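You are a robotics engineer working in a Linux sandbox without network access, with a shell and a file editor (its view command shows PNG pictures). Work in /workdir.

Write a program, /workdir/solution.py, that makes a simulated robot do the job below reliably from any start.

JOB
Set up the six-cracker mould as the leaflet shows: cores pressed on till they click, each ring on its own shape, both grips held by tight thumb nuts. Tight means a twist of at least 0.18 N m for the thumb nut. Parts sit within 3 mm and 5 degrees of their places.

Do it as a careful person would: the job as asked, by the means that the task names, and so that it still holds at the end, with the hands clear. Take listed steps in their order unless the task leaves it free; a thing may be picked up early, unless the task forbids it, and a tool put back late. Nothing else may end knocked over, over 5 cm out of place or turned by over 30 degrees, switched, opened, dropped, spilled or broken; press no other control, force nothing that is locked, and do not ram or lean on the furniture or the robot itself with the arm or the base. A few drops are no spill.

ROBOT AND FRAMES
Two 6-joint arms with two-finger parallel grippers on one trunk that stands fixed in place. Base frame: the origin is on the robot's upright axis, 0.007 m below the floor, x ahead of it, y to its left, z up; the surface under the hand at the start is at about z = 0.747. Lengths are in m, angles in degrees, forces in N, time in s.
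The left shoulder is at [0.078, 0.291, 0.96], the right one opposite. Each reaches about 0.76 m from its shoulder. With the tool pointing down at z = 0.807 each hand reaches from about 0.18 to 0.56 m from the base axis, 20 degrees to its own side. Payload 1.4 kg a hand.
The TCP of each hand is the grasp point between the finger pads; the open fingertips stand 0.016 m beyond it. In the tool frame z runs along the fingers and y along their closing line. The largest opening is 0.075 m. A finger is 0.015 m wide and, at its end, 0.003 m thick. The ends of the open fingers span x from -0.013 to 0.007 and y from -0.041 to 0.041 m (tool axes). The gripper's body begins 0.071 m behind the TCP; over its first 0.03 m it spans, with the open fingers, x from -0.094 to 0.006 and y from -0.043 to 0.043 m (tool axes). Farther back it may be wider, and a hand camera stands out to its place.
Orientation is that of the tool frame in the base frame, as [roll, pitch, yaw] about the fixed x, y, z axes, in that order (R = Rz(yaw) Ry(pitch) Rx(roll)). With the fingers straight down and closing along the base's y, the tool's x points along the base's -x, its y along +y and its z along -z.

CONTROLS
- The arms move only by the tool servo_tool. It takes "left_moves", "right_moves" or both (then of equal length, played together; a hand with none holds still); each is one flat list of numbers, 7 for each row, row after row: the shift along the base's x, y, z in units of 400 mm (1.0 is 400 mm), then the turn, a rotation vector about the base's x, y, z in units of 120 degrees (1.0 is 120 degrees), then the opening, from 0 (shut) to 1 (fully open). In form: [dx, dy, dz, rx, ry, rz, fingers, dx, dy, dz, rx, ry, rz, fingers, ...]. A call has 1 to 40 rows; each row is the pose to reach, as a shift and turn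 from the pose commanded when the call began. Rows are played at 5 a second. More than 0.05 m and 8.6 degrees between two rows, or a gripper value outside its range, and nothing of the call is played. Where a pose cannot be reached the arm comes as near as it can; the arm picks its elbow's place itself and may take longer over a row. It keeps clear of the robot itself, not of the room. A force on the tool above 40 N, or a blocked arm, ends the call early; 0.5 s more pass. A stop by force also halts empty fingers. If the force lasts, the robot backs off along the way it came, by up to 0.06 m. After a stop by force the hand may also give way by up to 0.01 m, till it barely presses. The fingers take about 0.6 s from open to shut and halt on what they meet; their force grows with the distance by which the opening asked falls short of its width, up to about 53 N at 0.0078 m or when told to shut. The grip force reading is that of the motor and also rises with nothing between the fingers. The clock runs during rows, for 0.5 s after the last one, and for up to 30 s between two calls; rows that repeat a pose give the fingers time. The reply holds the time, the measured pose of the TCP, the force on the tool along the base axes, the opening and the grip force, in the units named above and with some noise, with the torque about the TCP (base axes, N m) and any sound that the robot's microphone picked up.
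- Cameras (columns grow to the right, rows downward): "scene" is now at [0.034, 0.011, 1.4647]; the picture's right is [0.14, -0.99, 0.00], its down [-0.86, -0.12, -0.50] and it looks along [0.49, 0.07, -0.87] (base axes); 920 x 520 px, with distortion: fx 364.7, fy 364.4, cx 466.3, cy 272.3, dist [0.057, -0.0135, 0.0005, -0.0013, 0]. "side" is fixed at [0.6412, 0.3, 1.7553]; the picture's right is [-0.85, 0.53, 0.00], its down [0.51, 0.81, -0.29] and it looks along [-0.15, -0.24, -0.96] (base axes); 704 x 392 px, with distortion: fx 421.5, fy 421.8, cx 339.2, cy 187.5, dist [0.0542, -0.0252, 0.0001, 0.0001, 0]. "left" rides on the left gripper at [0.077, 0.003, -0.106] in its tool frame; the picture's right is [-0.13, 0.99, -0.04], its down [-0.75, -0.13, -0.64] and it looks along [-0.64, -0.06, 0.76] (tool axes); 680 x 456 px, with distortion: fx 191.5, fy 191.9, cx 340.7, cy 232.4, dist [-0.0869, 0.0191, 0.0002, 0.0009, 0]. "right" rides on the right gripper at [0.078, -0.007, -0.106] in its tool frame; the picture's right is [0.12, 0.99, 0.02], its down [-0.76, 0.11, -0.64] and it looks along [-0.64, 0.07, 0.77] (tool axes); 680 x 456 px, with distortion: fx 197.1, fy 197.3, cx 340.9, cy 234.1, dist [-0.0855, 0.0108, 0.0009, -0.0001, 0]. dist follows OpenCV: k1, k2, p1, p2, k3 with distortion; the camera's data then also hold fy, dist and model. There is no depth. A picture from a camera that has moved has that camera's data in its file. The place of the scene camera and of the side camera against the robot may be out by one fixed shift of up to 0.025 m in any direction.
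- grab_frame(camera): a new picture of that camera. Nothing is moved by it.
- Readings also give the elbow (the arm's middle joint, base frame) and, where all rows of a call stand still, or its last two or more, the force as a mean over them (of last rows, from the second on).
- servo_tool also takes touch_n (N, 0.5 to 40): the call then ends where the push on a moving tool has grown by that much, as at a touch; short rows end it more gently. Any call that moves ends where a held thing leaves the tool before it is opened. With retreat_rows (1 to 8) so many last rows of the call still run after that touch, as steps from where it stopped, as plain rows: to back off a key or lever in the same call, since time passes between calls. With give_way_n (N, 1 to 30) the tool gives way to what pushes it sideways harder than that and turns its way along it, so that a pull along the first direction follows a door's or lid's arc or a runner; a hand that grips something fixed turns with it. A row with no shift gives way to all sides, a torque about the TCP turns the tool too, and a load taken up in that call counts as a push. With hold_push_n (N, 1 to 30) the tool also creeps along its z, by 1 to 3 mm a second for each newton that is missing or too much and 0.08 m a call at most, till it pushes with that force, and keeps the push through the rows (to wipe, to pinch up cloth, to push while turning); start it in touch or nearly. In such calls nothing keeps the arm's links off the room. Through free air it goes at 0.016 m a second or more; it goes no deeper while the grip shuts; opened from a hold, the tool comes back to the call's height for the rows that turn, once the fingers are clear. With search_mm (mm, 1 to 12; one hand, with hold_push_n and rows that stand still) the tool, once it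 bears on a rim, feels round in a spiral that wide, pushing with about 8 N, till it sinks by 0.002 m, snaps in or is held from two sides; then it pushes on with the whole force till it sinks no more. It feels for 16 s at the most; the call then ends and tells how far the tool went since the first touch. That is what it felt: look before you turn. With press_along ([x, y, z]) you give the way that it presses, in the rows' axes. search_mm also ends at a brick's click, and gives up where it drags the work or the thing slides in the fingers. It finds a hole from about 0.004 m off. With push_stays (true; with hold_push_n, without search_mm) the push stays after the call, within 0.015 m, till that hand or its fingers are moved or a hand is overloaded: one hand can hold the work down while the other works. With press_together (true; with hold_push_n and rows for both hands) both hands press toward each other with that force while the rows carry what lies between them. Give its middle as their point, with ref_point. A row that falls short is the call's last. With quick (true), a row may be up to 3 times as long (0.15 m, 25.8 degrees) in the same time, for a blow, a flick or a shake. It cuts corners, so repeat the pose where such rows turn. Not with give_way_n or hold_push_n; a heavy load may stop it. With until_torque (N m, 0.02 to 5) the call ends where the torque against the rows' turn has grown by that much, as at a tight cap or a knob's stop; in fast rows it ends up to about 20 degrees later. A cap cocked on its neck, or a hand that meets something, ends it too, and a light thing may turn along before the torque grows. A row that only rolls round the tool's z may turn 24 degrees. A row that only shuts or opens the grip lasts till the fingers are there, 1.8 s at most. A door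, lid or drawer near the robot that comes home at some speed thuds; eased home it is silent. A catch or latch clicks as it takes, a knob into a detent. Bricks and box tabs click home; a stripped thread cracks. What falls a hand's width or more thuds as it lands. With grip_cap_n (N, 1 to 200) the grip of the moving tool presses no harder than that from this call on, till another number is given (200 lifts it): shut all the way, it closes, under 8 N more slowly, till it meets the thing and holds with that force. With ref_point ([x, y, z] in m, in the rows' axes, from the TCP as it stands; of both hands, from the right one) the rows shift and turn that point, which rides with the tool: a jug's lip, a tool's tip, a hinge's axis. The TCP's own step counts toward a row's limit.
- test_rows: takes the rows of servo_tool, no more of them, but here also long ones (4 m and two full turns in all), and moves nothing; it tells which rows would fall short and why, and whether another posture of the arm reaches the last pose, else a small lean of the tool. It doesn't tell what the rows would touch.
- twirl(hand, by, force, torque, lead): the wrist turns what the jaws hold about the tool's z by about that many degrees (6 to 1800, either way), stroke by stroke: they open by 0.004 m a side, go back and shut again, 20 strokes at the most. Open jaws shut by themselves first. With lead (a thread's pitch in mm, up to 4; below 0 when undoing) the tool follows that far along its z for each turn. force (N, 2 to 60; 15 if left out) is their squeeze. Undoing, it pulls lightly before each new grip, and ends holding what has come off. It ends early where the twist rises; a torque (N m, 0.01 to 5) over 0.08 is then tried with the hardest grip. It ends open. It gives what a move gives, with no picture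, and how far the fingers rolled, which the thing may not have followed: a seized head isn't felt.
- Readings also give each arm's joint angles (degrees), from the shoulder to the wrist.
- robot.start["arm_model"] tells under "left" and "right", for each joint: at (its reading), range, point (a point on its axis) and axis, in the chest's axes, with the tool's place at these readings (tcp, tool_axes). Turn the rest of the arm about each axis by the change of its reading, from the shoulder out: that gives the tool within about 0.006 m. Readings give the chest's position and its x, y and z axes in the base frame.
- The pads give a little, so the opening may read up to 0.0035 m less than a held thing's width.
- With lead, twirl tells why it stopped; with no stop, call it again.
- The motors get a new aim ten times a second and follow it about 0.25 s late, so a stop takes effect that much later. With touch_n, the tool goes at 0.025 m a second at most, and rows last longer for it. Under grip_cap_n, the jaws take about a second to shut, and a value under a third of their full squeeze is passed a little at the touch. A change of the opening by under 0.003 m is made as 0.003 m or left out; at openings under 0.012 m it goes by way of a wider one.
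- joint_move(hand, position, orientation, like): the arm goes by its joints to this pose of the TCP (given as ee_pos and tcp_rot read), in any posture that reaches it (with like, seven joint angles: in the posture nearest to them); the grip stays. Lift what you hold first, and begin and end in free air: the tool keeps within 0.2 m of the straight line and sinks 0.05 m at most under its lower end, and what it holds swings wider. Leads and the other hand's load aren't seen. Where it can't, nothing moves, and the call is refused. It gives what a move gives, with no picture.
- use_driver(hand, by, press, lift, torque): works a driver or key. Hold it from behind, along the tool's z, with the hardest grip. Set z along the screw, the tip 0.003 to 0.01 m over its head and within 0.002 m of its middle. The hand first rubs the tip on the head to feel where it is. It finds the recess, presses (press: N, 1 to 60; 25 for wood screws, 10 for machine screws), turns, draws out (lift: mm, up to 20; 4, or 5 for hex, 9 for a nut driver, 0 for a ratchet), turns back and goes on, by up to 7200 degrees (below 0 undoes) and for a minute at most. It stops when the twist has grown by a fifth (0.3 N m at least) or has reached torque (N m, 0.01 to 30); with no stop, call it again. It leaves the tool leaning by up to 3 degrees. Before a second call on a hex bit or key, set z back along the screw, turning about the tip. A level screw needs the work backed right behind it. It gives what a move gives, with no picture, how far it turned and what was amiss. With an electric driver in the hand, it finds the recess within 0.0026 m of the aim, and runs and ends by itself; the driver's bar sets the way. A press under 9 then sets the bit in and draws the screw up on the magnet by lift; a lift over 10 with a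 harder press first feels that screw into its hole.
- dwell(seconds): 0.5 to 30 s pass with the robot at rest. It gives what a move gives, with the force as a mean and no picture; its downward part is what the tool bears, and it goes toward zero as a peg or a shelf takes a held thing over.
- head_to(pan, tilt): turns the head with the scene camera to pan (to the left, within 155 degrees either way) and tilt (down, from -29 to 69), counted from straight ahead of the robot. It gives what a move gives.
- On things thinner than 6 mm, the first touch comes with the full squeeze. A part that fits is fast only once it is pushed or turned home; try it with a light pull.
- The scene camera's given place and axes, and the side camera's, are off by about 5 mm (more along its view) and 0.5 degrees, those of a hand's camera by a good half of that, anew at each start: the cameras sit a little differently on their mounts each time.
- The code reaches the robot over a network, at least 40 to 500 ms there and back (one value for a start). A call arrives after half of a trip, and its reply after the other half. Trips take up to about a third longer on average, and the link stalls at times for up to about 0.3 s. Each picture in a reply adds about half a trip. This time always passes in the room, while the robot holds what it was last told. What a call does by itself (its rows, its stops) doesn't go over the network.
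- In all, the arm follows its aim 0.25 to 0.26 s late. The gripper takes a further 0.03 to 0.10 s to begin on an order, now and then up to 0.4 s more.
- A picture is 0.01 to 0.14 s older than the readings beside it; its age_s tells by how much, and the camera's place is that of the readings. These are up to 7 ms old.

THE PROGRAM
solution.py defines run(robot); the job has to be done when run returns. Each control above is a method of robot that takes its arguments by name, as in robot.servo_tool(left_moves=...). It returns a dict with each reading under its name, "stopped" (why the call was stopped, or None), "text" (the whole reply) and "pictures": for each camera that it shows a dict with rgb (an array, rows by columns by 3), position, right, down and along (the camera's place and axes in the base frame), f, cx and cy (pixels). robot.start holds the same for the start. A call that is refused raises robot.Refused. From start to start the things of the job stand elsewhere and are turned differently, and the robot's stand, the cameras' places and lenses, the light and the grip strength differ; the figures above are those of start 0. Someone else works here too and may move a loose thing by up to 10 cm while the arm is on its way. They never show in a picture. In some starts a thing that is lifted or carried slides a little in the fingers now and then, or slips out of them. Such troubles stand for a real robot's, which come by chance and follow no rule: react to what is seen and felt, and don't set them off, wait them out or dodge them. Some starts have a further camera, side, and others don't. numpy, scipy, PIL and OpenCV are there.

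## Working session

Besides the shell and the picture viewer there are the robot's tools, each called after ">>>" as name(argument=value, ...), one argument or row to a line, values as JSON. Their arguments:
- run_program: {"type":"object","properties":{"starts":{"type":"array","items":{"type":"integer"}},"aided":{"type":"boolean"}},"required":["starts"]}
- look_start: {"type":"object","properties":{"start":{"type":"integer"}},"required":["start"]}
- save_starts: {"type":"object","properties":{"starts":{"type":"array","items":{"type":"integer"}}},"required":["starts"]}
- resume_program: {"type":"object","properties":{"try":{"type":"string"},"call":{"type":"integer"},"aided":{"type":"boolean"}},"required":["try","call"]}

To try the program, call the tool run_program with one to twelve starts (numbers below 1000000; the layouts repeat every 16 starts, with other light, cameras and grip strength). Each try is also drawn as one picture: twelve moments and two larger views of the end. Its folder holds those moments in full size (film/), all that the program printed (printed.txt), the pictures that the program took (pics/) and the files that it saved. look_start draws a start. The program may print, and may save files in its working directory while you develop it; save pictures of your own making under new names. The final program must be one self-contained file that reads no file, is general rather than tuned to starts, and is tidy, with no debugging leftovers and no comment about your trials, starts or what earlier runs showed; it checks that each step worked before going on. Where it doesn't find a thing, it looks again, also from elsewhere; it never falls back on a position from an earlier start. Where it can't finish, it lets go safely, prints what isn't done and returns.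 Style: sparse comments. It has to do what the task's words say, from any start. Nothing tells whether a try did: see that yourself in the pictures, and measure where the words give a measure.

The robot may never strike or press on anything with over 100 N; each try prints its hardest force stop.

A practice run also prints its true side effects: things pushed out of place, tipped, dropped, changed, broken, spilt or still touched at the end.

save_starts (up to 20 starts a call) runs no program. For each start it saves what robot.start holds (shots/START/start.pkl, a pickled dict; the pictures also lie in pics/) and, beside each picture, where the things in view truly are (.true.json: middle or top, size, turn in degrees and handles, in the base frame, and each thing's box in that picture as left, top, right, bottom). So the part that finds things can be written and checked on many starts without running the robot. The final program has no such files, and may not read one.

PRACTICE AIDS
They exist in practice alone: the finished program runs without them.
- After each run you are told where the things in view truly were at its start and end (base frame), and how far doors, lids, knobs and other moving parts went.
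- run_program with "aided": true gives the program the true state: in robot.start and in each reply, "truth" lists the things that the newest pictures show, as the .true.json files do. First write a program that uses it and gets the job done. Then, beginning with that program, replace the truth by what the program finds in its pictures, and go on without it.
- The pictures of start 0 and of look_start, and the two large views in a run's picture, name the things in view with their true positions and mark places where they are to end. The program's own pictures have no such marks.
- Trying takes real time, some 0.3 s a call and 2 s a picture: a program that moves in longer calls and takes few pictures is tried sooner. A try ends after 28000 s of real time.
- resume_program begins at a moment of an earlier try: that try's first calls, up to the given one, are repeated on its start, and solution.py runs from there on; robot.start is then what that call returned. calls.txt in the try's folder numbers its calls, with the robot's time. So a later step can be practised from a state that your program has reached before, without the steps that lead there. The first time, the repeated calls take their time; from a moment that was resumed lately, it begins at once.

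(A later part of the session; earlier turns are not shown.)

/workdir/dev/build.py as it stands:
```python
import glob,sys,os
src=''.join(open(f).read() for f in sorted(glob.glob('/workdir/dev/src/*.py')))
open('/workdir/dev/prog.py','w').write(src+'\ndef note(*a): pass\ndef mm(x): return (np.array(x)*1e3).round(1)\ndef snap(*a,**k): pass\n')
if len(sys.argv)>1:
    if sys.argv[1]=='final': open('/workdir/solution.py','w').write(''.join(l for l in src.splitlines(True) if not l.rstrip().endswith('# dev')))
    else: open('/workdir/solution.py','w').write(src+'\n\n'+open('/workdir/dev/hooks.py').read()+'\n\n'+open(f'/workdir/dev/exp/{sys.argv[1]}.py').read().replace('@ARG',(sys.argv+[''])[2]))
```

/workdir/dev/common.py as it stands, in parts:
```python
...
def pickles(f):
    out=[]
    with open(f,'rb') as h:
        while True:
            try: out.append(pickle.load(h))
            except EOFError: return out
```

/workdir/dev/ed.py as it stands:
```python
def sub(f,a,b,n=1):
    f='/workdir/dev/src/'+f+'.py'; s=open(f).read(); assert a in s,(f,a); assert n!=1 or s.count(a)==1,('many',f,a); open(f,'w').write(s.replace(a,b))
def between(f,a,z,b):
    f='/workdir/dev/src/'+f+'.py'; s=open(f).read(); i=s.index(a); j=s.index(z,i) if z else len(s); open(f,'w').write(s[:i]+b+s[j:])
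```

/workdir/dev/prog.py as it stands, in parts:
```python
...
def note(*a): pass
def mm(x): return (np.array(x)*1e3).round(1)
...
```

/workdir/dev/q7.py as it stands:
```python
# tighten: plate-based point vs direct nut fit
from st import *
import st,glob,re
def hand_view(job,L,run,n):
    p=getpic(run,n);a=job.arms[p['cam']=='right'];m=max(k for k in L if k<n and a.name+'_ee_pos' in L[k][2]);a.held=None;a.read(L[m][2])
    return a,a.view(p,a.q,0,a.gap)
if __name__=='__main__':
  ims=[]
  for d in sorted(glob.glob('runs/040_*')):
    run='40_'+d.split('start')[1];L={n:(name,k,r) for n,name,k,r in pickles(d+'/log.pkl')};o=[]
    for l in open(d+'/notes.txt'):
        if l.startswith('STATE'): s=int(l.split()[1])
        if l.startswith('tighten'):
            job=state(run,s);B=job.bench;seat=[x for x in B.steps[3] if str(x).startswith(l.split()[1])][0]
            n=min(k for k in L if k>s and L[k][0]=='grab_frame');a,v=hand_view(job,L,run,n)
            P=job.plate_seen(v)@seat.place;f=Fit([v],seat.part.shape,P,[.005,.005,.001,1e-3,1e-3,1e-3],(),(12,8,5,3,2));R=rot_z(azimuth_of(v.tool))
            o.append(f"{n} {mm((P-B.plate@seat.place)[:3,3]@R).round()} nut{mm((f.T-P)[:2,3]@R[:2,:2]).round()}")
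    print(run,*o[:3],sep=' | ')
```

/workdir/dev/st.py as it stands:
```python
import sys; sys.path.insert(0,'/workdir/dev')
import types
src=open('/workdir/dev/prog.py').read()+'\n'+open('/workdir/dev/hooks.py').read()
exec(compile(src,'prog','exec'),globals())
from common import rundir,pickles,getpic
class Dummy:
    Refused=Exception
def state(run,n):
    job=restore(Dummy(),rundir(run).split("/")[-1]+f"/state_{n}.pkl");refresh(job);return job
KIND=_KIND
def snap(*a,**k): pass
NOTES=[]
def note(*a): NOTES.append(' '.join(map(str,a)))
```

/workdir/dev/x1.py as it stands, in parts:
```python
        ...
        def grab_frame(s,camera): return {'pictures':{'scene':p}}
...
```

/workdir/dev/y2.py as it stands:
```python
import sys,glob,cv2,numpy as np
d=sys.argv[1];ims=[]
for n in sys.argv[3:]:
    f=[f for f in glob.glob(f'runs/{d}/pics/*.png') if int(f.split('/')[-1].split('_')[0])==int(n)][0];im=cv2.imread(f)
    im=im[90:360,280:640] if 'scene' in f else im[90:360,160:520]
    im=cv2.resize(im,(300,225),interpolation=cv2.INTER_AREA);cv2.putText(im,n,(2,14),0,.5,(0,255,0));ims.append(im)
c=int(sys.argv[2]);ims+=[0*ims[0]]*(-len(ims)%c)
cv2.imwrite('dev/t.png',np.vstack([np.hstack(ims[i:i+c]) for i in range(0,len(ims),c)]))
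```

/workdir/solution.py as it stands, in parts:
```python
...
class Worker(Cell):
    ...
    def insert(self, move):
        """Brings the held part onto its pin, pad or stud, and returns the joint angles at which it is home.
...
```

```bash
cd /workdir && python3 dev/y2.py 062_start232 5 821 825 829 833 837 973 979 983 1129 1164; sed -n '2185,2232p' solution.py; awk '{print $1,$2,$4}' runs/062_start232/calls.txt | awk 'NR>640{printf "%s:%.1f%s ", $1, $2-p, ($3=="servo_tool"?"":"["substr($3,1,4)"]")} {p=$2}' | sed -E 's/ [0-9]*[1-9]:/ /g' | fold -w 220
```

```text
            height = seat.clear - 0.006
            while not seat.small and seat.sunk < off[2] < height:
                arm.wiggle(shifted(home, off[2] * UP), 3)
                arm.bear(arm.solve(home), 3)
                height, off = off[2] - 0.001, self.sight_seat(arm, seat)[1]
            centred = norm(off[:2]) < 0.006 and (not seat.small or norm(np.cross(off - 0.001 * UP, sight)) < 0.003)
            if centred and off[2] < sunk and not probing:
                seat.part, part.seat, part.failures = part, seat, 0
                return arm.solve(home)
            beside = probing and abs(off @ T[:3, 1]) > 0.002
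            if seat.small and beside == probing and -0.008 < seat.entry - off[2] < 0.0035 + 0.004 * beside:
                probing, doubt = False, max(doubt, 4 * (off[2] > seat.entry + 0.002))
                unexplained = (seat.entry - off[2]) / (doubt * sight[2] ** 2 + 1)
                arm.hold = shifted(arm.hold, doubt * sight[2] * unexplained * sight @ T[:3, :3])
                doubt, sunk = doubt / (doubt * sight[2] ** 2 + 1) / 2, seat.sunk - unexplained
            arm.rise(max(seat.entry - off[2], 0) + 0.008)
        raise Trouble(f"the {seat} does not go on")

    def press(self, arm, seat, home):
        for force in (13, 20, 26, 31, 35):
            if arm.sounds or arm.bear(home, force, may_stop=True)["stopped"]:
                break
        seat.done = any("snap" in sound or "click" in sound for sound in arm.sounds)
        arm.bear(home, 0)

    def press_again(self, seat):
        """Takes hold of a part that is not quite home and presses it once more."""
        part = seat.part
        move = Planner(self.bench, self.hands, part).to_seat([seat])
        if move.cost == np.inf:
            raise Trouble(f"the {seat} is out of reach")
        arm = move.arm
        arm.opening = self.regrasp(move)[1]
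        self.approach(arm, move.place, 0.035)
        T = self.plate_seen(arm.look()) @ inv(self.bench.plate) @ move.place
        arm.land(T)
        home, arm.hold, arm.sounds = arm.solve(T), inv(T) @ part.T, []
        if arm.clasp(part.width()) and part.kind == "core":
            self.press(arm, seat, home)
            low = arm.tool[2, 3]
            arm.bear(home, -4)
            seat.done |= arm.tool[2, 3] < low + 0.004
            arm.bear(home, 3)
        elif arm.gripping:
            arm.wiggle(T, 3)
            arm.bear(home, 8)
        self.let_go(arm)
        self.confirm(arm, seat)
641:1.3 0.2[grab] 1.2 1.5 1.5 0.2[grab] 3.4 0.2[grab] 3.9 650:0.1[grab] 3.7 0.2[grab] 3.8 0.2[grab] 2.0 1.7 5.3 1.0 1.5 660:5.5 1.9 5.3 1.1 1.4 5.5 1.9 6.1 1.1 1.5 670:5.5 2.4 6.8 1.1 1.5 5.5 2.2 5.3 1.0 1.5 680:5.5 2.2 
5.3 1.1 1.4 5.7 1.9 6.1 1.1 1.5 690:5.6 1.9 6.5 1.1 1.5 5.5 1.8 5.7 1.1 1.5 700:5.5 2.1 6.9 1.1 1.3 5.5 2.4 5.3 1.0 1.5 710:5.7 2.2 7.7 1.0 1.5 5.5 2.6 6.8 1.1 1.5 720:5.5 1.9 7.7 1.0 1.5 5.5 2.1 6.9 1.0 1.5 730:5.6 1.9 
7.3 1.0 1.5 5.5 1.9 8.9 1.1 1.4 740:4.4 1.5 1.0 1.1 1.1 1.5 1.5 0.2[grab] 3.4 0.2[grab] 750:3.6 0.1[grab] 4.1 0.2[grab] 2.8 0.1[grab] 2.1 2.3 1.2 0.2[grab] 760:1.8 1.7 0.2[grab] 2.6 1.7 0.2[grab] 1.8 1.3 0.2[grab] 1.2 77
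0:1.7 1.2 0.2[grab] 1.2 1.7 1.3 0.2[grab] 1.3 1.5 1.7 780:0.2[grab] 4.3 0.1[grab] 4.5 0.2[grab] 3.6 0.3[grab] 3.6 0.2[grab] 2.0 790:2.2 4.8 1.1 1.5 4.7 1.9 4.9 1.1 2.3 4.8 800:1.8 4.9 1.1 1.5 4.8 1.6 5.3 1.1 1.9 4.7 810:
2.2 5.2 1.1 1.5 4.7 2.2 5.1 1.1 1.4 4.7 820:1.9 5.3 1.1 1.4 4.7 2.2 4.6 1.1 2.3 4.7 830:1.9 4.9 1.1 1.5 4.7 2.4 4.4 1.1 1.5 4.8 840:1.9 4.9 1.1 2.3 4.7 2.2 4.9 1.1 1.3 4.7 850:2.2 4.9 1.0 1.9 4.7 1.9 5.7 1.1 1.5 4.6 860:
1.9 4.9 1.1 2.3 4.9 2.0 4.4 1.1 1.5 4.7 870:2.2 5.3 1.0 2.3 4.7 1.9 6.1 1.1 1.4 4.7 880:1.9 5.3 1.1 1.8 4.7 2.4 5.8 1.1 1.5 4.7 890:2.2 6.5 1.1 2.3 4.7 2.2 6.5 1.1 1.4 4.7 900:2.2 6.5 1.1 1.4 4.7 1.9 5.7 1.1 1.9 4.6 910:
1.9 8.1 1.1 1.9 4.7 1.8 6.5 1.1 1.9 1.5 920:0.2[grab] 1.3[dwel] 1.2[dwel] 4.1 0.2[grab] 4.5 0.2[grab] 3.5 0.1[grab] 3.5 930:0.2[grab] 2.0 2.4 5.8 1.1 1.5 4.5 1.7 6.7 1.0 940:1.5 4.5 2.2 6.3 1.2 2.3 4.5 2.2 6.3 1.2 950:1.
8 4.6 2.4 6.0 1.2 1.5 4.5 1.8 6.3 1.1 960:1.4 4.5 1.9 7.1 1.1 1.9 4.6 1.8 6.0 1.1 970:2.3 4.5 2.2 6.3 1.1 1.4 4.5 1.9 6.3 1.0 980:1.9 4.5 2.4 7.5 1.1 1.9 4.7 2.3 6.3 1.1 990:1.5 4.5 1.8 6.7 1.1 1.7 4.5 2.2 6.4 1.1 1000:1
.9 4.5 2.4 7.1 1.1 2.4 4.5 2.2 6.3 1.0 1010:1.5 4.6 2.2 7.1 1.1 1.8 4.5 1.9 6.3 1.1 1020:1.9 4.5 2.2 6.9 1.1 1.8 4.5 1.9 7.1 1.1 1030:1.9 4.5 1.9 6.3 1.0 2.3 4.6 1.9 7.1 1.1 1040:1.5 4.5 1.9 6.7 1.1 1.5 4.4 2.4 6.3 1.1 1
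050:1.9 4.5 1.9 6.2 1.1 2.3 4.5 2.2 6.7 1.0 1060:1.5 4.5 2.2 5.9 1.2 2.3 4.5 2.2 6.3 1.1 1070:1.5 1.5 0.2[grab] 1.3[dwel] 1.2[dwel] 4.1 0.2[grab] 5.3 0.1[grab] 3.1 1080:0.2[grab] 3.0 0.2[grab] 2.0 2.4 4.9 1.1 1.4 3.9 1.9
 1090:4.4 0.9[join] 1.1 1.9 3.0 1.5 1.1 1.1 1.1 1.5 1100:1.7 0.1[grab] 4.9 0.2[grab] 0.5[grab] 0.5[grab] 4.2 0.2[grab] 2.0 1.5 1110:3.3 0.2[grab] 2.0 1.5 8.3 2.1 1.0 1.6 1.4 1.1 1120:1.5 1.5 4.5 3.9 0.2[grab] 
```

View /workdir/dev/t.png

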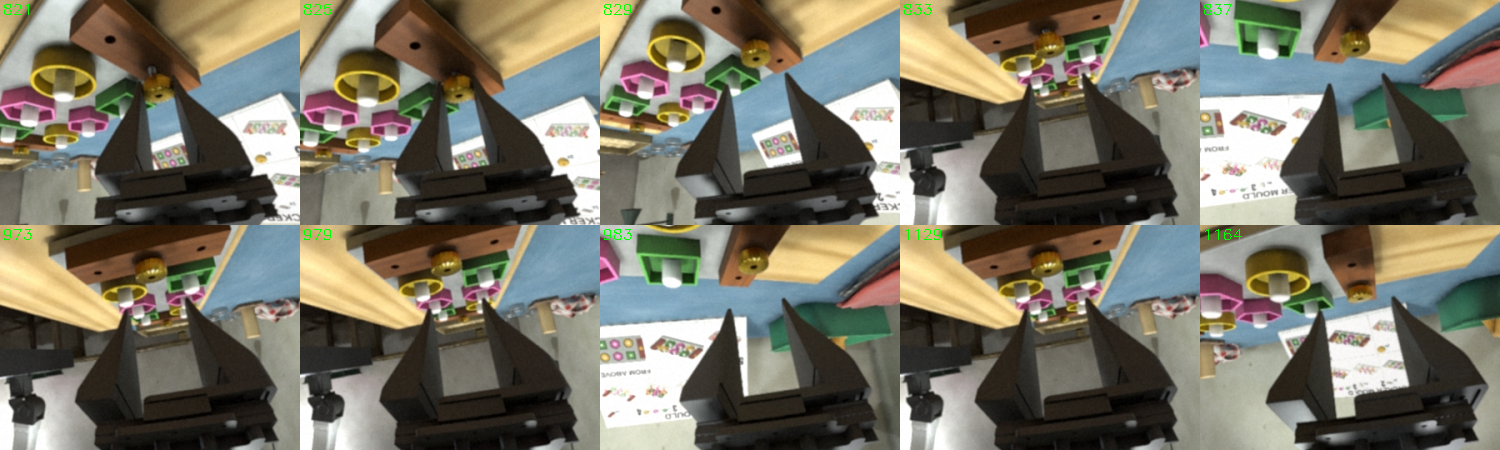

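```bash
cd /workdir && cat dev/exp/full.py; grep -n "def tighten" -A60 dev/src/*.py | grep -n "dev" ; grep -n "def stroke" -A32 solution.py; grep -n "def clasp" -A26 solution.py; grep -n "twist" solution.py | head -30; grep -n "def round_nut" -A10 solution.py
```

```text
def run(robot):
    robot = Logged(robot, pics=True); t0 = _time.time(); start = int(_os.getcwd().split('start')[-1]); arg = """@ARG"""
    opt = eval(arg) if arg.startswith('{') else {'state': arg} if arg else {}
    robot.limit = opt.get('limit', 1e9); globals()['MOST_SETBACKS'] = opt.get('troubles', 4)
    try:
        if 'state' in opt:
            st = opt['state']; job = restore(robot, st[start] if isinstance(st, dict) else st); refresh(job); exec(opt.get('do', ''), dict(globals(), job=job, B=job.bench, only=lambda i: (job.work(lambda: all(s.finished for s in job.bench.steps[i]), job.advance, job.bench.steps[i]), 1 / 0)))
        else: job = Job(robot); job.prepare()
        if start in opt.get('flip', ()):
            real = is_reversed; globals()['is_reversed'] = lambda v, p: real(v, p) != (p.kind == 'nut')
            nut = min((p for p in job.bench.loose if p.kind == 'nut'), key=lambda p: p.middle[1] * (-1) ** start)
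            for _ in range(4):
                if not job.attempt(job.inspect, nut) or nut.upright or not job.attempt(job.deliver, nut, []): break
            globals()['is_reversed'] = real; nut.inspected = False; note('FLIPPED', robot.n)
        job.skip = opt.get(start, 0)
        job.assemble()
    except Exception: note(_tb.format_exc()); print(_tb.format_exc()[-200:])
    note('END calls', robot.n, 't', robot.last.get('t'), 'real %.0f cpu %.0f' % (_time.time() - t0, _time.process_time()), 'not done:', [str(s) for s in job.bench.seats if not s.done])
1:dev/src/i_handling.py:262:    def tighten(self, seat):
2:dev/src/i_handling.py-263-        """Runs a nut down its stud, stroke by stroke, and twists it tight."""
3:dev/src/i_handling.py-264-        nut = seat.part
4:dev/src/i_handling.py-265-        pinch = seat.place[:3, 3] + nut.pinch + (0.002 - self.bench.k * NUT_TRAVEL) * UP
5:dev/src/i_handling.py-266-        arm, lean, azimuths = Planner(self.bench, self.hands, nut).stroke(apply(self.bench.plate, pinch))
6:dev/src/i_handling.py-267-        note('tighten', seat, arm.name, deg(lean).round(), deg(azimuths[[0, -1]]).round())  # dev
7:dev/src/i_handling.py-268-        opening = arm.opening = nut.width() + 0.014
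8:dev/src/i_handling.py-269-        hand_at = self.circle_nut(arm, pinch, lean, azimuths)
9:dev/src/i_handling.py-270-        arm.land(hand_at(azimuths[0]))
10:dev/src/i_handling.py-271-        turned_by, idle_twists, limit = 0.0, [0.08], 0.21
11:dev/src/i_handling.py-272-        for _ in range(60):
12:dev/src/i_handling.py-273-            if not arm.clasp(nut.width(), 40):
13:dev/src/i_handling.py-274-                break
14:dev/src/i_handling.py-275-            note('  grip', self.robot.n, mm((arm.tool - hand_at(azimuths[0]))[:3, 3] @ rot_z(azimuths[0])), mm(arm.gap), 'twist', arm.twist)  # dev
15:dev/src/i_handling.py-276-            stopped = servo({arm: arm.tracing(hand_at(azimuths), 2)}, may_stop=True, until_torque=limit)["stopped"]
16:dev/src/i_handling.py-277-            turned_by += wrap(azimuths[0] - azimuth_of(arm.tool))
17:dev/src/i_handling.py-278-            now = azimuths[0] - wrap(azimuths[0] - azimuth_of(arm.tool)); note('  stroke', self.robot.n, deg(turned_by).round(), mm((arm.tool - hand_at(now))[:3, 3] @ rot_z(now)), 'twist', arm.twist, (stopped or '')[:18])  # dev
18:dev/src/i_handling.py-279-            if stopped or arm.twist > np.median(idle_twists) + 0.12:
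19:dev/src/i_handling.py-280-                start, limit = min(azimuths.mean() + rad(25), azimuths[0]), min(limit + 0.03, 0.3)
20:dev/src/i_handling.py-281-                self.swing_back(arm, hand_at, start, opening)
21:dev/src/i_handling.py-282-                end = max(start - rad(70), azimuths[-1])
22:dev/src/i_handling.py-283-                seat.done = self.twist_tight(arm, hand_at, start, end, np.median(idle_twists))
23:dev/src/i_handling.py-284-            else:
24:dev/src/i_handling.py-285-                idle_twists.append(arm.twist)
25:dev/src/i_handling.py-286-            if seat.done or turned_by > rad(9 * 360):
26:dev/src/i_handling.py-287-                break
27:dev/src/i_handling.py-288-            self.swing_back(arm, hand_at, azimuths[0], opening)
28:dev/src/i_handling.py-289-        self.let_go(arm)
29:dev/src/i_handling.py-290-        self.confirm(arm, seat)
30:dev/src/i_handling.py-291-        if not seat.done:
31:dev/src/i_handling.py-292-            raise Trouble(f"the {seat} does not get tight")
32:dev/src/i_handling.py-293-
33:dev/src/i_handling.py-294-    def swing_back(self, arm, hand_at, azimuth, opening):
34:dev/src/i_handling.py-295-        """Opens, and turns the hand about a nut to a new azimuth."""
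35:dev/src/i_handling.py-296-        arm.relax(opening)
36:dev/src/i_handling.py-297-        turn = wrap(azimuth - azimuth_of(arm.tool))
37:dev/src/i_handling.py-298-        shares = np.linspace(0, 1, int(abs(turn) / rad(7)) + 3)
38:dev/src/i_handling.py-299-        heights = 0.005 * np.minimum(3 * np.sin(np.pi * shares), 1)
39:dev/src/i_handling.py-300-        servo({arm: arm.tracing([shifted(T, h * UP) for T, h in zip(hand_at(azimuth + (shares - 1) * turn), heights)])})
40:dev/src/i_handling.py-301-        for _ in range(3):
41:dev/src/i_handling.py-302-            short = hand_at(azimuth)[2, 3] - arm.tool[2, 3]
42:dev/src/i_handling.py-303-            if abs(short) > 0.0025:
43:dev/src/i_handling.py-304-                servo({arm: [arm.above(arm.aim, short)] * 2})
44:dev/src/i_handling.py-305-
45:dev/src/i_handling.py-306-    def twist_tight(self, arm, hand_at, start, end, idle_twist):
46:dev/src/i_handling.py-307-        """Turns on in small steps until the twist is well over the one asked for; tells whether it got there."""
47:dev/src/i_handling.py-308-        arm.fingers(0)
48:dev/src/i_handling.py-309-        twists = [0.0]
49:dev/src/i_handling.py-310-        for azimuth in np.arange(start, end, -rad(3)):
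50:dev/src/i_handling.py-311-            if servo({arm: arm.tracing(hand_at(azimuth - rad([0, 3])))}, may_stop=True)["stopped"]:
51:dev/src/i_handling.py-312-                break
52:dev/src/i_handling.py-313-            twists.append(arm.twist - max(idle_twist, 0.08))
53:dev/src/i_handling.py-314-            if np.mean(twists[-2:]) > FIRM_TWIST or (len(twists) > 6 and max(twists[-3:]) < 0.06):
54:dev/src/i_handling.py-315-                break
55:dev/src/i_handling.py-316-        note('  twists', np.array(twists), round(idle_twist, 2), arm.sounds)  # dev
56:dev/src/i_handling.py-317-        return np.mean(twists[-2:]) > FIRM_TWIST
57:dev/src/i_handling.py-318-
58:dev/src/i_handling.py-319-    def plate_holds(self, distance):
59:dev/src/i_handling.py-320-        """How each hand takes the plate to slide it: by a near dowel, or by the grip on that."""
60:dev/src/i_handling.py-321-        bench, room = self.bench, Room(self.bench)
61:dev/src/i_handling.py-322-        for arm, seat in zip(self.arms, bench.steps[2]):
1745:    def stroke(self, point):
1746-        """The arm, lean and run of azimuths that turn a nut at this point farthest clockwise in one grip."""
1747-        ways = []
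1748-        for arm, lean in itertools.product(self.hands, LEANS):
1749-            azimuths = arm.bearing(point) + rad(np.arange(77, -78, -7))
1750-            costs = self.room.rate(arm, round_nut(point, azimuths, lean), self.part.width())[0]
1751-            for limit in (0.15, 0.5, 1.2):
1752-                for first, last in np.nonzero(np.diff(np.r_[False, costs < limit, False]))[0].reshape(-1, 2):
1753-                    worth = np.log(last - first) - limit - abs(lean - rad(15))
1754-                    worth += 0.2 * self.part.failures * self.whim.random()
1755-                    ways += [(worth, arm, lean, azimuths[first:last])] * int(last - first > 6)
1756-        if not ways:
1757-            raise Trouble("there is no room to turn a nut")
1758-        return max(ways, key=lambda way: way[0])[1:]
1759-
1760-    def rakings(self, grip):
1761-        """Ways to draw a ring nearer with a grip, held by one end, that slopes into it. Their place is a path."""
1762-        ring, source = self.part, Planner(self.bench, self.hands, grip)
1763-        inside = np.r_[ring.middle[:2], self.bench.level(ring.points).max() + 2 * ring.half_height - 0.012]
1764-        for arm, lean in itertools.product(self.hands, LEANS[-4:]):
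1765-            (cost,), (pick,) = source.best_by_lean(arm, grip.T, lean)
1766-            if cost == np.inf:
1767-                continue
1768-            end = grip.middle + grip.body.offsets[0] * heading(azimuth_of(pick)) - grip.half_height * UP
1769-            for turn, slope, short in itertools.product((-20, -10, 0, 10, 20), (7, 11, 15), (0, 0.007, 0.014)):
1770-                azimuth = arm.bearing(ring.middle) + rad(turn)
1771-                way = -np.arange(0, 0.07, 0.003)[:, None] * heading(azimuth)
1772-                clear = np.logical_and.accumulate(self.room.free(ring.middle + way, 0.003) > ring.body.radius)
1773-                way = way[:max(clear.sum(), 9)]
1774-                T = hand_pose(np.zeros(3), azimuth, lean - rad(slope))
1775-                path = shifted(T, inside - short * heading(azimuth) - apply(T @ inv(pick), end) + way)
1776-                more = source.rate(arm, path).max() + 200 * short - slope / 4 - len(way) / 8
1777-                yield Move(cost + more, arm, grip, lean, pick, path)
993:    def clasp(self, width=None, force=200):
994-        """Shuts the fingers and tells whether they met something, of this width if one is given."""
995-        self.fingers(0, force)
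996-        self.width = width or max(self.gap, 0.008)
997-        return self.gripping
998-
999-    def shoot(self):
1000-        """A picture and the readings that go with it. A hand that is still sliding is waited for."""
1001-        for _ in range(4):
1002-            picture, before = self.robot.grab_frame(camera=self.name)["pictures"][self.name], self.tool
1003-            self.q = inverse(self.side, camera_pose(picture) @ inv(self.mount))
1004-            if norm((self.tool - before)[:3, 3]) < 0.0025:
1005-                break
1006-        return picture, self.q, self.drive, self.gap
1007-
1008-    def view(self, picture, q, drive, gap):
1009-        tool = self.true_pose(q, drive)
1010-        view = View(picture, tool @ self.camera_mount, self.palette)
1011-        view.tool = tool
1012-        for side in (-1, 1):
1013-            view.hide(apply(tool, (FINGER + [0, gap / 2, 0]) * [1, side, 1]), 2)
1014-        for block in (PALM, WRIST_BLOCK):
1015-            view.hide(apply(tool, block), 4)
1016-        return view
1017-
1018-    def look(self):
1019-        return self.view(*self.shoot())
483:def twisted(T, d):
509:                slopes = [(misses(twisted(T, 1e-5 * d)) - miss) / 1e-5 for d in np.eye(6)]
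515:                T, swell = twisted(T, step[:6]), swell + step[6]
833:        self.gap, self.twist = float(value("finger_gap")), value("torque")[2]
844:        return twisted(self.mount, self.errors[6:12])
964:        """Bears down lightly at T while it twists the held part to and fro and pushes it round with growing force."""
1627:    """Hand poses for turning a nut. It sits well ahead in the pads, for a hard twist rolls it backwards."""
2270:        """Runs a nut down its stud, stroke by stroke, and twists it tight."""
2277:        turned_by, idle_twists, limit = 0.0, [0.08], 0.21
2283:            if stopped or arm.twist > np.median(idle_twists) + 0.12:
2287:                seat.done = self.twist_tight(arm, hand_at, start, end, np.median(idle_twists))
2289:                idle_twists.append(arm.twist)
2310:    def twist_tight(self, arm, hand_at, start, end, idle_twist):
2311:        """Turns on in small steps until the twist is well over the one asked for; tells whether it got there."""
2313:        twists = [0.0]
2317:            twists.append(arm.twist - max(idle_twist, 0.08))
2318:            if np.mean(twists[-2:]) > FIRM_TWIST or (len(twists) > 6 and max(twists[-3:]) < 0.06):
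2320:        return np.mean(twists[-2:]) > FIRM_TWIST
1626:def round_nut(point, azimuth, lean):
1627-    """Hand poses for turning a nut. It sits well ahead in the pads, for a hard twist rolls it backwards."""
1628-    return hand_pose(point - 0.003 * heading(azimuth), azimuth, lean)
1629-
1630-
1631-class Planner:
1632-    """The ways to move one part, as things lie now. It is not put down near a part that is to be shunned."""
1633-
1634-    def __init__(self, bench, hands, part, shunned=None):
1635-        self.bench, self.hands, self.part, self.shunned, self.room = bench, hands, part, shunned, Room(bench, part)
1636-        xs, ys = (np.arange(margin - half, half - 0.02, 0.016) for half, margin in zip(bench.board_half, (0.06, 0.024)))
```

```bash
cd /workdir && cat > dev/e91.py <<'EOF'
from ed import *
sub('i_handling','''            if stopped or arm.twist > np.median(idle_twists) + 0.12:
''','''            self.robot.grab_frame(camera=arm.name); note('     nuts', [(t['centre'], t.get('turn'), t.get('tilt')) for t in getattr(self.robot, 'truth', None) or [] if t['name'] == 'thumb nut'], mm(arm.gap))  # dev
            if stopped or arm.twist > np.median(idle_twists) + 0.12:
''')
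EOF
python3 dev/e91.py; python3 dev/build.py full "{'troubles':8}"; python3 - <<'EOF'
import sys; sys.path.insert(0,'/workdir/dev')
from x1 import *
for n,name,k,r in pickles('runs/061_start216/log.pkl'):
    T=[t for t in r.get('truth') or [] if t['name']=='thumb nut']
    if T: print(T[0]); break
EOF
grep -n "class Logged" -A32 solution.py
```

```text
{'name': 'thumb nut', 'centre': [0.427, 0.056, 0.754], 'size': [0.025, 0.025, 0.015], 'yaw': -147.0, 'tilt': 42, 'foot_top_z': [0.738, 0.771]}
2607:class Logged:
2608-    def __init__(s, r, pics=False):
2609-        _R[0] = s; s._t0 = _time.time(); s.limit = 1e9; s._pics = pics; s._r = r; s.start = r.start; s.Refused = r.Refused; s.n = 0; s.truth = r.start.get('truth'); s.last = r.start
2610-        s._f = open('log.pkl', 'wb'); _pk.dump((0, 'start', {}, {a: b for a, b in r.start.items() if a != 'pictures'}), s._f)
2611-    def __getattr__(s, name):
2612-        def call(**k):
2613-            if _time.time() - s._t0 > s.limit: raise RuntimeError('time limit')
2614-            s.n += 1
2615-            try: r = getattr(s._r, name)(**k)
2616-            except s.Refused as e:
2617-                _pk.dump((s.n, name, k, {'refused': str(e)}), s._f); s._f.flush(); raise
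2618-            if r.get('truth'): s.truth = r['truth']
2619-            if s._pics and name == 'grab_frame':
2620-                p = dict(r['pictures'][k['camera']]); p['rgb'] = cv2.imencode('.png', np.asarray(p['rgb'], np.uint8))[1]; p['cam'] = k['camera']
2621-                _os.makedirs('kept', exist_ok=True); _pk.dump(p, open(f'kept/{s.n}.pkl', 'wb'))
2622-            if 'left_ee_pos' in r: s.last = r
2623-            _pk.dump((s.n, name, k, {a: b for a, b in r.items() if a != 'pictures'}), s._f); s._f.flush()
2624-            return r
2625-        return call
2626-def note(*a):
2627-    with open('notes.txt', 'a') as f: print(*a, file=f)
2628-def keep(name, x):
2629-    with open(name + '.pkl', 'ab') as f: _pk.dump(x, f)
2630-class _P(_pk.Pickler):
2631-    def persistent_id(s, o):
2632-        if isinstance(o, Logged): return '#robot'
2633-        if isinstance(o, type) and globals().get(o.__name__) is o and o.__module__ == Logged.__module__: return o.__name__
2634-    def reducer_override(s, o):
2635-        if type(o).__module__ == Logged.__module__ and globals().get(type(o).__name__) is type(o):
2636-            import copyreg; return copyreg._reconstructor, (type(o), object, None), o.__dict__
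2637-        return NotImplemented
2638-def save(job, label=''):
2639-    r = job.robot; r.dwell(seconds=0.5)
```

```bash
cd /workdir && sed -i "s/t.get('turn')/t.get('yaw')/" dev/src/i_handling.py && python3 dev/build.py full "{'troubles':8}"
```

```text
(no output)
```

>>> run_program(
  starts=[232,214],
  aided=true,
)

```text
start 232: the program ran to its end; ended at 1878 s after 1028 calls; force stops 0; side effects: none; picture: runs/063_start232/film.png
truly, at the start (base frame, m): round ring middle [0.728, 0.065, 0.763], turned -46.0 degrees; six-sided ring middle [0.63, -0.36, 0.763], turned -85.0 degrees; square ring middle [0.581, 0.121, 0.763], turned 152.0 degrees; round ring middle [0.508, -0.363, 0.763], turned 65.0 degrees; six-sided ring middle [0.653, 0.072, 0.763], turned 95.0 degrees; square ring middle [0.694, -0.394, 0.763], turned 58.0 degrees; wooden grip middle [0.515, -0.062, 0.763], turned 98.0 degrees; wooden grip middle [0.514, -0.244, 0.763], turned 91.0 degrees; mould core middle [0.421, -0.003, 0.753], turned -99.0 degrees; mould core middle [0.405, -0.082, 0.753], turned 113.0 degrees; mould core middle [0.435, -0.131, 0.762], turned 28.0 degrees; mould core middle [0.478, -0.139, 0.766], turned 131.0 degrees; mould core middle [0.481, -0.26, 0.762], turned 22.0 degrees; mould core middle [0.45, -0.307, 0.762], turned 28.0 degrees; thumb nut middle [0.427, 0.056, 0.754], turned -147.0 degrees; thumb nut middle [0.44, -0.378, 0.761], turned -8.0 degrees
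truly, at the end (base frame, m): round ring middle [0.621, -0.07, 0.779], turned -72.0 degrees; six-sided ring middle [0.615, -0.146, 0.779], turned -94.0 degrees; square ring middle [0.698, -0.076, 0.778], turned 86.0 degrees; round ring middle [0.687, -0.227, 0.778], turned 93.0 degrees; six-sided ring middle [0.693, -0.151, 0.778], turned 26.0 degrees; square ring middle [0.61, -0.221, 0.779], turned 86.0 degrees; wooden grip middle [0.665, -0.007, 0.778], turned 176.0 degrees; wooden grip middle [0.643, -0.29, 0.778], turned -5.0 degrees; mould core middle [0.616, -0.145, 0.788], turned 27.0 degrees; mould core middle [0.622, -0.07, 0.788], turned -170.0 degrees; mould core middle [0.61, -0.221, 0.788], turned -135.0 degrees; mould core middle [0.693, -0.151, 0.788], turned 121.0 degrees; mould core middle [0.699, -0.076, 0.788], turned 142.0 degrees; mould core middle [0.687, -0.227, 0.788], turned -180.0 degrees; thumb nut middle [0.665, -0.007, 0.795], turned -16.0 degrees; thumb nut middle [0.644, -0.289, 0.795], turned 97.0 degrees
Trying again: the hand does not get to a core

start 214: the program ran to its end; ended at 1515 s after 874 calls; force stops 0; side effects: none; picture: runs/063_start214/film.png
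truly, at the start (base frame, m): round ring middle [0.696, 0.31, 0.76], turned -23.0 degrees; six-sided ring middle [0.636, -0.218, 0.76], turned -76.0 degrees; square ring middle [0.463, 0.271, 0.76], turned -60.0 degrees; round ring middle [0.583, 0.294, 0.76], turned -171.0 degrees; six-sided ring middle [0.513, -0.242, 0.76], turned -154.0 degrees; square ring middle [0.721, -0.154, 0.76], turned -99.0 degrees; wooden grip middle [0.488, 0.125, 0.76], turned -113.0 degrees; wooden grip middle [0.502, -0.054, 0.76], turned 114.0 degrees; mould core middle [0.381, 0.198, 0.759], turned 108.0 degrees; mould core middle [0.385, 0.132, 0.759], turned 9.0 degrees; mould core middle [0.413, 0.08, 0.763], turned -142.0 degrees; mould core middle [0.428, -0.01, 0.763], turned 91.0 degrees; mould core middle [0.447, -0.06, 0.763], turned -136.0 degrees; mould core middle [0.446, -0.114, 0.763], turned 116.0 degrees; thumb nut middle [0.378, 0.283, 0.758], turned 103.0 degrees; thumb nut middle [0.442, -0.204, 0.758], turned 163.0 degrees
truly, at the end (base frame, m): round ring middle [0.674, -0.023, 0.776], turned -64.0 degrees; six-sided ring middle [0.667, 0.051, 0.776], turned -85.0 degrees; square ring middle [0.66, 0.126, 0.776], turned -85.0 degrees; round ring middle [0.583, 0.119, 0.776], turned 148.0 degrees; six-sided ring middle [0.59, 0.044, 0.776], turned -85.0 degrees; square ring middle [0.597, -0.031, 0.776], turned -85.0 degrees; wooden grip middle [0.641, -0.092, 0.775], turned -174.0 degrees; wooden grip middle [0.615, 0.188, 0.775], turned -175.0 degrees; mould core middle [0.66, 0.126, 0.785], turned -98.0 degrees; mould core middle [0.583, 0.119, 0.785], turned -154.0 degrees; mould core middle [0.59, 0.044, 0.785], turned -116.0 degrees; mould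 core middle [0.674, -0.024, 0.785], turned 55.0 degrees; mould core middle [0.667, 0.051, 0.785], turned -122.0 degrees; mould core middle [0.597, -0.031, 0.785], turned 114.0 degrees; thumb nut middle [0.616, 0.188, 0.792], turned 77.0 degrees; thumb nut middle [0.641, -0.093, 0.792], turned 102.0 degrees
```

```bash
cd /workdir && for s in 232 214; do grep -E "^(tighten|  grip|  stroke|     nuts|  twists)" runs/063_start$s/notes.txt | tr '\n' ' ' | sed -E 's/  grip/\ngrip/g; s/tighten/\ntighten/g; s/  +/ /g; s/\(\[[-0-9.]+, [-0-9.]+, /(/g; s/nuts//g' | cut -c1-215; echo; done
```

```text
tighten right nut right 15.0 [ 79. -75.] 
grip 707 [-0.6 0.2 -2.2] 24.1 twist 0.03 stroke 708 154.0 [-1.4 0.4 -2.4] twist 0.04  [(0.761], -99.0, 0), (0.802], -144.0, 0)] 24.1 
grip 713 [ 0.6 0.1 -0.8] 23.8 twist -0.04 stroke 714 308.0 [ 0.9 -0. -1.2] twist 0.08  [(0.761], -99.0, 0), (0.801], 62.0, 0)] 23.8 
grip 719 [-0.3 0. -0.8] 23.8 twist 0.02 stroke 720 462.0 [ 0.8 -0.1 -1.2] twist 0.1  [(0.761], -99.0, 0), (0.801], -91.0, 0)] 23.8 
grip 725 [ 0.4 0.3 -0.7] 23.8 twist -0.04 stroke 726 616.0 [ 0.7 0.1 -0.9] twist 0.07  [(0.761], -99.0, 0), (0.8], 118.0, 0)] 23.8 
grip 731 [ 0.2 -0. -0.4] 23.8 twist -0.01 stroke 732 770.0 [ 0.8 0.2 -0.5] twist 0.09  [(0.761], -99.0, 0), (0.8], -34.0, 0)] 23.8 
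grip 737 [0.6 0.2 0.3] 24.1 twist -0.01 stroke 738 924.0 [ 0.9 0.1 -0.4] twist 0.09  [(0.761], -99.0, 0), (0.799], 173.0, 0)] 23.8 
grip 743 [ 1.1 0.3 -0.8] 24.1 twist -0.02 stroke 744 1077.0 [ 0.5 0.3 -0.9] twist 0.06  [(0.761], -99.0, 0), (0.799], 20.0, 0)] 24.1 
grip 749 [ 0.6 0.3 -0.2] 24.1 twist -0.02 stroke 750 1231.0 [ 0.9 -0.1 -0.6] twist 0.08  [(0.761], -99.0, 0), (0.799], -134.0, 0)] 24.1 
grip 755 [-0.2 0.2 -0.1] 24.1 twist -0.01 stroke 756 1385.0 [ 0.6 -0. -0.4] twist 0.1  [(0.761], -99.0, 0), (0.798], 71.0, 0)] 24.1 
grip 761 [-0.9 0.3 -0. ] 23.8 twist 0.02 stroke 762 1539.0 [ 0.2 0. -0.5] twist 0.07  [(0.761], -99.0, 0), (0.798], -86.0, 0)] 23.8 
grip 767 [0.2 0.2 0.4] 23.8 twist 0.01 stroke 768 1693.0 [ 0. -0. -0.1] twist 0.07  [(0.761], -99.0, 0), (0.797], 120.0, 0)] 23.8 
grip 773 [-0.7 0.1 0.4] 23.8 twist 0.0 stroke 774 1847.0 [ 0.4 -0.2 -0.5] twist 0.07  [(0.761], -99.0, 0), (0.797], -32.0, 0)] 23.8 
grip 779 [0.4 0.3 0.1] 23.8 twist -0.01 stroke 780 2001.0 [ 1.6 -0.4 -0.4] twist 0.06  [(0.761], -99.0, 0), (0.797], 177.0, 0)] 23.8 
grip 785 [ 0.4 0.6 -0. ] 24.1 twist -0.01 stroke 786 2155.0 [ 1.7 -0.7 -0.2] twist 0.06  [(0.761], -99.0, 0), (0.796], 25.0, 0)] 23.8 
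grip 791 [ 0. 0.6 -0.2] 24.1 twist -0.01 stroke 792 2310.0 [ 1.6 -0.5 -0.3] twist 0.04  [(0.761], -99.0, 0), (0.796], -127.0, 0)] 23.8 
grip 797 [-0.5 0.6 0.6] 24.1 twist -0.04 stroke 798 2455.0 [ 1. 0. -0.1] twist -0.04 stopped in row 23  [(0.761], -99.0, 0), (0.795], 99.0, 0)] 23.4 twists [0. 0.17 0.28 0.41] 0.07 [] 
tighten left nut left 35.0 [ 24. -88.] 
grip 860 [ 1. -0.5 -1.1] 24.1 twist 0.01 stroke 861 112.0 [-0.3 0.3 -2.2] twist 0.06  [(0.802], 150.0, 0), (0.795], 96.0, 0)] 24.1 
grip 866 [ 0.4 -0.6 0.3] 24.1 twist -0.07 stroke 867 223.0 [-1. 0.5 -1.1] twist 0.05  [(0.801], 40.0, 0), (0.795], 96.0, 0)] 23.8 
grip 872 [ 0.2 -0.2 0.3] 23.8 twist -0.04 stroke 873 334.0 [-2.5 1.3 -1.2] twist 0.09  [(0.801], -72.0, 0), (0.795], 96.0, 0)] 23.8 
grip 878 [ 0. -0.4 -0.8] 24.1 twist -0.01 stroke 879 446.0 [-1.1 0.6 -2. ] twist 0.08  [(0.801], 175.0, 0), (0.795], 96.0, 0)] 24.1 
grip 884 [ 1. -0.1 0.7] 24.1 twist -0.01 stroke 885 557.0 [-0.4 0.4 -0.4] twist 0.1  [(0.8], 64.0, 0), (0.795], 97.0, 0)] 24.1 
grip 890 [ 0.5 -0.7 0.5] 23.8 twist -0.04 stroke 891 669.0 [-0.9 0.5 -0.9] twist 0.07  [(0.8], -46.0, 0), (0.795], 97.0, 0)] 23.8 
grip 896 [-0. -0.3 -0.6] 23.8 twist 0.0 stroke 897 781.0 [-1.2 0.3 -1.5] twist 0.07  [(0.8], -160.0, 0), (0.795], 97.0, 0)] 23.8 
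grip 902 [-0.2 -0.8 -0.4] 24.1 twist -0.04 stroke 903 892.0 [-0.8 0.2 -1.9] twist 0.07  [(0.8], 88.0, 0), (0.795], 97.0, 0)] 24.1 
grip 908 [ 0.3 -0.3 -0.2] 24.1 twist -0.06 stroke 909 1004.0 [-1. 0.6 -1.2] twist 0.09  [(0.799], -22.0, 0), (0.795], 97.0, 0)] 24.1 
grip 914 [ 0.8 -0. -3.3] 23.8 twist -0.05 stroke 915 1116.0 [-0.1 -0.2 -4.3] twist 0.07  [(0.799], -133.0, 0), (0.795], 97.0, 0)] 23.8 
grip 920 [ 1.6 0.2 -1.1] 23.8 twist 0.0 stroke 921 1228.0 [-0.2 1.1 -1.8] twist 0.05  [(0.799], 113.0, 0), (0.795], 97.0, 0)] 23.8 
grip 926 [ 0.9 0.1 -1.2] 24.1 twist -0.05 stroke 927 1339.0 [-1.3 0.6 -2.3] twist 0.07  [(0.798], 2.0, 0), (0.795], 97.0, 0)] 24.1 
grip 932 [ 0.6 -0.1 0.1] 24.1 twist -0.05 stroke 933 1451.0 [-1.1 0.5 -1.1] twist 0.07  [(0.798], -109.0, 0), (0.795], 97.0, 0)] 23.8 
grip 938 [ 0.2 -0.4 -0.4] 23.8 twist -0.01 stroke 939 1562.0 [-2. 0.9 -1.5] twist 0.07  [(0.798], 139.0, 0), (0.795], 97.0, 0)] 23.8 
grip 944 [-0.5 -0.3 0. ] 24.1 twist -0.03 stroke 945 1674.0 [-2.3 0.7 -1.5] twist 0.08  [(0.797], 27.0, 0), (0.795], 97.0, 0)] 24.1 
grip 950 [-0.3 0.3 0.3] 24.1 twist 0.02 stroke 951 1785.0 [-2.6 0.7 -0.8] twist 0.08  [(0.797], -83.0, 0), (0.795], 97.0, 0)] 24.1 
grip 956 [ 0.9 0.1 -1.1] 23.8 twist -0.05 stroke 957 1896.0 [-0.8 0.4 -2.5] twist 0.11  [(0.797], 167.0, 0), (0.795], 97.0, 0)] 23.8 
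grip 962 [-0.6 0.1 -0.3] 23.8 twist -0.01 stroke 963 2008.0 [-1.3 -0.3 -1.7] twist 0.08  [(0.797], 53.0, 0), (0.795], 97.0, 0)] 23.8 
grip 968 [ 1.1 1. -3. ] 24.1 twist 0.01 stroke 969 2120.0 [-2.1 0.5 -4.4] twist 0.06  [(0.796], -59.0, 0), (0.795], 97.0, 0)] 24.1 
grip 974 [ 1.3 -0. -1. ] 23.8 twist -0.03 stroke 975 2231.0 [-1. 0.4 -2.3] twist 0.13  [(0.796], -169.0, 0), (0.795], 97.0, 0)] 23.8 
grip 980 [ 0.6 0.5 -0.8] 23.4 twist -0.04 stroke 981 2343.0 [-3.4 1.1 -2.2] twist 0.06  [(0.796], 79.0, 0), (0.795], 97.0, 0)] 23.4 
grip 986 [-0.1 0.3 -0.2] 24.1 twist -0.01 stroke 987 2453.0 [-4.3 0.6 -2. ] twist 0.23  [(0.795], -9.0, 0), (0.795], 97.0, 0)] 23.4 twists [0. 0.18 0.26 0.12 0.18 0. 0.17 0.19 0.31 0.36] 0.07 [] 


tighten left nut left 15.0 [ 63. -91.] 
grip 546 [-0.4 -0.3 -0.6] 23.8 twist 0.03 stroke 547 154.0 [-1.7 0.4 -3.5] twist 0.1  [(0.799], -17.0, 0), (0.758], 164.0, 0)] 23.8 
grip 552 [ 1.9 -0.1 -0.2] 23.8 twist -0.02 stroke 553 308.0 [ 0.8 0.3 -2.9] twist 0.06  [(0.798], -169.0, 0), (0.758], 164.0, 0)] 23.8 
grip 558 [ 1.6 -0.2 -0.4] 23.8 twist 0.0 stroke 559 462.0 [ 0.5 0.2 -3.1] twist 0.07  [(0.798], 41.0, 0), (0.758], 164.0, 0)] 23.8 
grip 564 [ 1.7 -0.4 -1.8] 23.8 twist -0.03 stroke 565 616.0 [ 1.1 0.2 -4.5] twist 0.04  [(0.798], -109.0, 0), (0.758], 164.0, 0)] 23.8 
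grip 570 [ 1.6 0.2 -1.3] 23.8 twist 0.01 stroke 571 769.0 [-0.2 0.3 -3.9] twist 0.08  [(0.797], 100.0, 0), (0.758], 164.0, 0)] 23.8 
grip 576 [ 1.8 0.1 -1. ] 23.8 twist -0.06 stroke 577 923.0 [ 0.2 0.4 -3.8] twist 0.08  [(0.797], -50.0, 0), (0.758], 164.0, 0)] 23.8 
grip 582 [ 1.7 0.4 -2.4] 23.8 twist -0.04 stroke 583 1077.0 [ 1.5 0.2 -4.4] twist 0.09  [(0.796], 161.0, 0), (0.758], 164.0, 0)] 23.8 
grip 588 [ 1.8 0.2 -1.1] 23.8 twist -0.02 stroke 589 1231.0 [ 0.6 0.4 -3.3] twist 0.1  [(0.796], 10.0, 0), (0.758], 164.0, 0)] 23.5 
grip 594 [ 2.4 0.2 -0.6] 23.8 twist -0.06 stroke 595 1385.0 [ 1.4 0.1 -3.6] twist 0.06  [(0.796], -143.0, 0), (0.758], 164.0, 0)] 23.8 
grip 600 [ 2.2 0.2 -1.6] 23.8 twist -0.01 stroke 601 1539.0 [ 1.9 0.4 -4.1] twist 0.09  [(0.795], 65.0, 0), (0.758], 164.0, 0)] 23.8 
grip 606 [ 0.8 -0.2 -0.8] 24.1 twist -0.03 stroke 607 1693.0 [ 0.5 0. -3.3] twist 0.1  [(0.795], -88.0, 0), (0.758], 164.0, 0)] 24.1 
grip 612 [ 1.2 0.2 -0.6] 24.1 twist 0.02 stroke 613 1846.0 [ 0.2 0.3 -3.3] twist 0.08  [(0.794], 117.0, 0), (0.758], 164.0, 0)] 24.1 
grip 618 [ 1.3 0.3 -1. ] 23.8 twist 0.0 stroke 619 2000.0 [-0.1 -0.2 -3.8] twist 0.11  [(0.794], -39.0, 0), (0.758], 164.0, 0)] 23.8 
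grip 624 [ 0.7 0.5 -1.6] 23.5 twist -0.03 stroke 625 2154.0 [ 2.3 -1. -4.6] twist 0.08  [(0.794], 166.0, 0), (0.758], 164.0, 0)] 23.5 
grip 630 [ 1.5 0.8 -3.2] 23.5 twist -0.03 stroke 631 2308.0 [ 0.5 -0.1 -5.7] twist 0.06  [(0.793], 13.0, 0), (0.758], 164.0, 0)] 23.5 
grip 636 [ 1.4 0.8 -2.5] 23.5 twist -0.02 stroke 637 2462.0 [-0.3 -0. -5.3] twist 0.1  [(0.793], -139.0, 0), (0.758], 164.0, 0)] 23.5 
grip 642 [ 1.8 0.3 -1.3] 23.8 twist -0.04 stroke 643 2607.0 [ 1.1 0.3 -3.7] twist 0.01 stopped in row 23  [(0.792], 83.0, 0), (0.758], 164.0, 0)] 23.5 twists [0. 0.21 0.23 0.33 0.38] 0.08 [] 
tighten right nut right 35.0 [ 92. -48.] 
grip 702 [ 0.5 -0.5 -1.2] 23.8 twist -0.01 stroke 703 140.0 [ 0.1 -0.2 -2. ] twist 0.08  [(0.792], 78.0, 0), (0.799], 24.0, 0)] 23.8 
grip 708 [ 0.6 -0.2 -0.9] 23.8 twist 0.03 stroke 709 280.0 [ 1. -0.4 -1.5] twist 0.06  [(0.792], 78.0, 0), (0.799], -117.0, 0)] 23.8 
grip 714 [-0.9 -0.2 -1.4] 24.1 twist -0.02 stroke 715 420.0 [-0.2 -0.5 -2.2] twist 0.06  [(0.792], 78.0, 0), (0.798], 107.0, 0)] 24.1 
grip 720 [-0.3 -0. -1.1] 23.8 twist -0.03 stroke 721 560.0 [-0.1 -0.7 -2.1] twist 0.09  [(0.792], 78.0, 0), (0.798], -33.0, 0)] 23.8 
grip 726 [ 0.4 0.1 -1.5] 24.1 twist -0.03 stroke 727 700.0 [ 0.6 -0.6 -2.3] twist 0.07  [(0.792], 78.0, 0), (0.797], -174.0, 0)] 23.8 
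grip 732 [ 1. 0.3 -1.5] 23.8 twist -0.06 stroke 733 840.0 [ 0.6 -0.8 -1.9] twist 0.05  [(0.792], 78.0, 0), (0.797], 47.0, 0)] 23.8 
grip 739 [-0.1 0.1 -0. ] 23.8 twist 0.01 stroke 740 980.0 [-0.2 -0.7 -0.7] twist 0.12  [(0.792], 78.0, 0), (0.797], -93.0, 0)] 23.8 
grip 745 [ 1.2 0.5 -4.5] 24.1 twist 0.02 stroke 746 1120.0 [ 1.1 -1.2 -4.9] twist 0.07  [(0.792], 78.0, 0), (0.796], 126.0, 0)] 23.8 
grip 751 [ 0.6 0.4 -1.5] 23.8 twist -0.01 stroke 752 1260.0 [ 1. -1.2 -2.2] twist 0.08  [(0.792], 78.0, 0), (0.796], -10.0, 0)] 23.8 
grip 757 [ 0.1 0.6 -1.1] 23.8 twist -0.02 stroke 758 1400.0 [ 0. -1.1 -1.9] twist 0.01  [(0.792], 78.0, 0), (0.796], -151.0, 0)] 23.8 
grip 763 [ 0.2 0.5 -2.8] 24.1 twist -0.04 stroke 764 1540.0 [ 0.3 -1. -3.4] twist 0.09  [(0.792], 78.0, 0), (0.795], 69.0, 0)] 24.1 
grip 769 [ 0.2 0.5 -2.2] 23.8 twist -0.04 stroke 770 1680.0 [ 0.5 -1.1 -2.9] twist 0.07  [(0.792], 78.0, 0), (0.795], -68.0, 0)] 23.8 
grip 776 [1.1 0.5 0.8] 23.5 twist 0.0 stroke 777 1820.0 [ 0.9 -1.2 -0.2] twist 0.04  [(0.792], 78.0, 0), (0.794], 150.0, 0)] 23.5 
grip 783 [-0.1 0.4 -0.6] 24.1 twist 0.03 stroke 784 1960.0 [ 0.6 -1.1 -1.2] twist 0.06  [(0.792], 78.0, 0), (0.794], 9.0, 0)] 24.1 
grip 790 [ 0.8 0.6 -2.3] 23.8 twist -0.01 stroke 791 2100.0 [ 1.1 -1.2 -3.2] twist 0.03  [(0.792], 78.0, 0), (0.794], -128.0, 0)] 23.8 
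grip 797 [ 1.5 0.8 -3.7] 23.5 twist 0.05 stroke 798 2241.0 [ 1.5 -1.4 -4.2] twist -0.09  [(0.792], 78.0, 0), (0.793], 90.0, 0)] 23.5 
grip 804 [ 1.8 0.9 -0.2] 24.1 twist -0.02 stroke 805 2381.0 [ 1.6 -1.3 -1.2] twist 0.03  [(0.792], 78.0, 0), (0.793], -51.0, 0)] 24.1 
grip 810 [ 1.5 1. -3.5] 23.8 twist 0.02 stroke 811 2521.0 [ 1. -1. -4.1] twist 0.08  [(0.792], 78.0, 0), (0.793], 173.0, 0)] 23.5 
grip 817 [ 0.8 0.9 -0.4] 23.5 twist -0.01 stroke 818 2661.0 [-0.4 -1.3 -2.5] twist 0.11  [(0.792], 78.0, 0), (0.792], 106.0, 0)] 24.1 
grip 824 [0.8 1.1 0.2] 23.5 twist -0.04 stroke 825 2800.0 [-2.1 -1. -2.7] twist 0.13  [(0.792], 78.0, 0), (0.792], 105.0, 0)] 24.1 
grip 831 [ 1. 1.3 -2.3] 23.5 twist -0.05 stroke 832 2940.0 [ 0.6 -1.5 -4.3] twist 0.24  [(0.792], 78.0, 0), (0.792], 104.0, 0)] 24.1 twists [0. 0.24 0.22 0.11 0.08 0.1 0.09 0.39 0.42] 0.07 [] 
```

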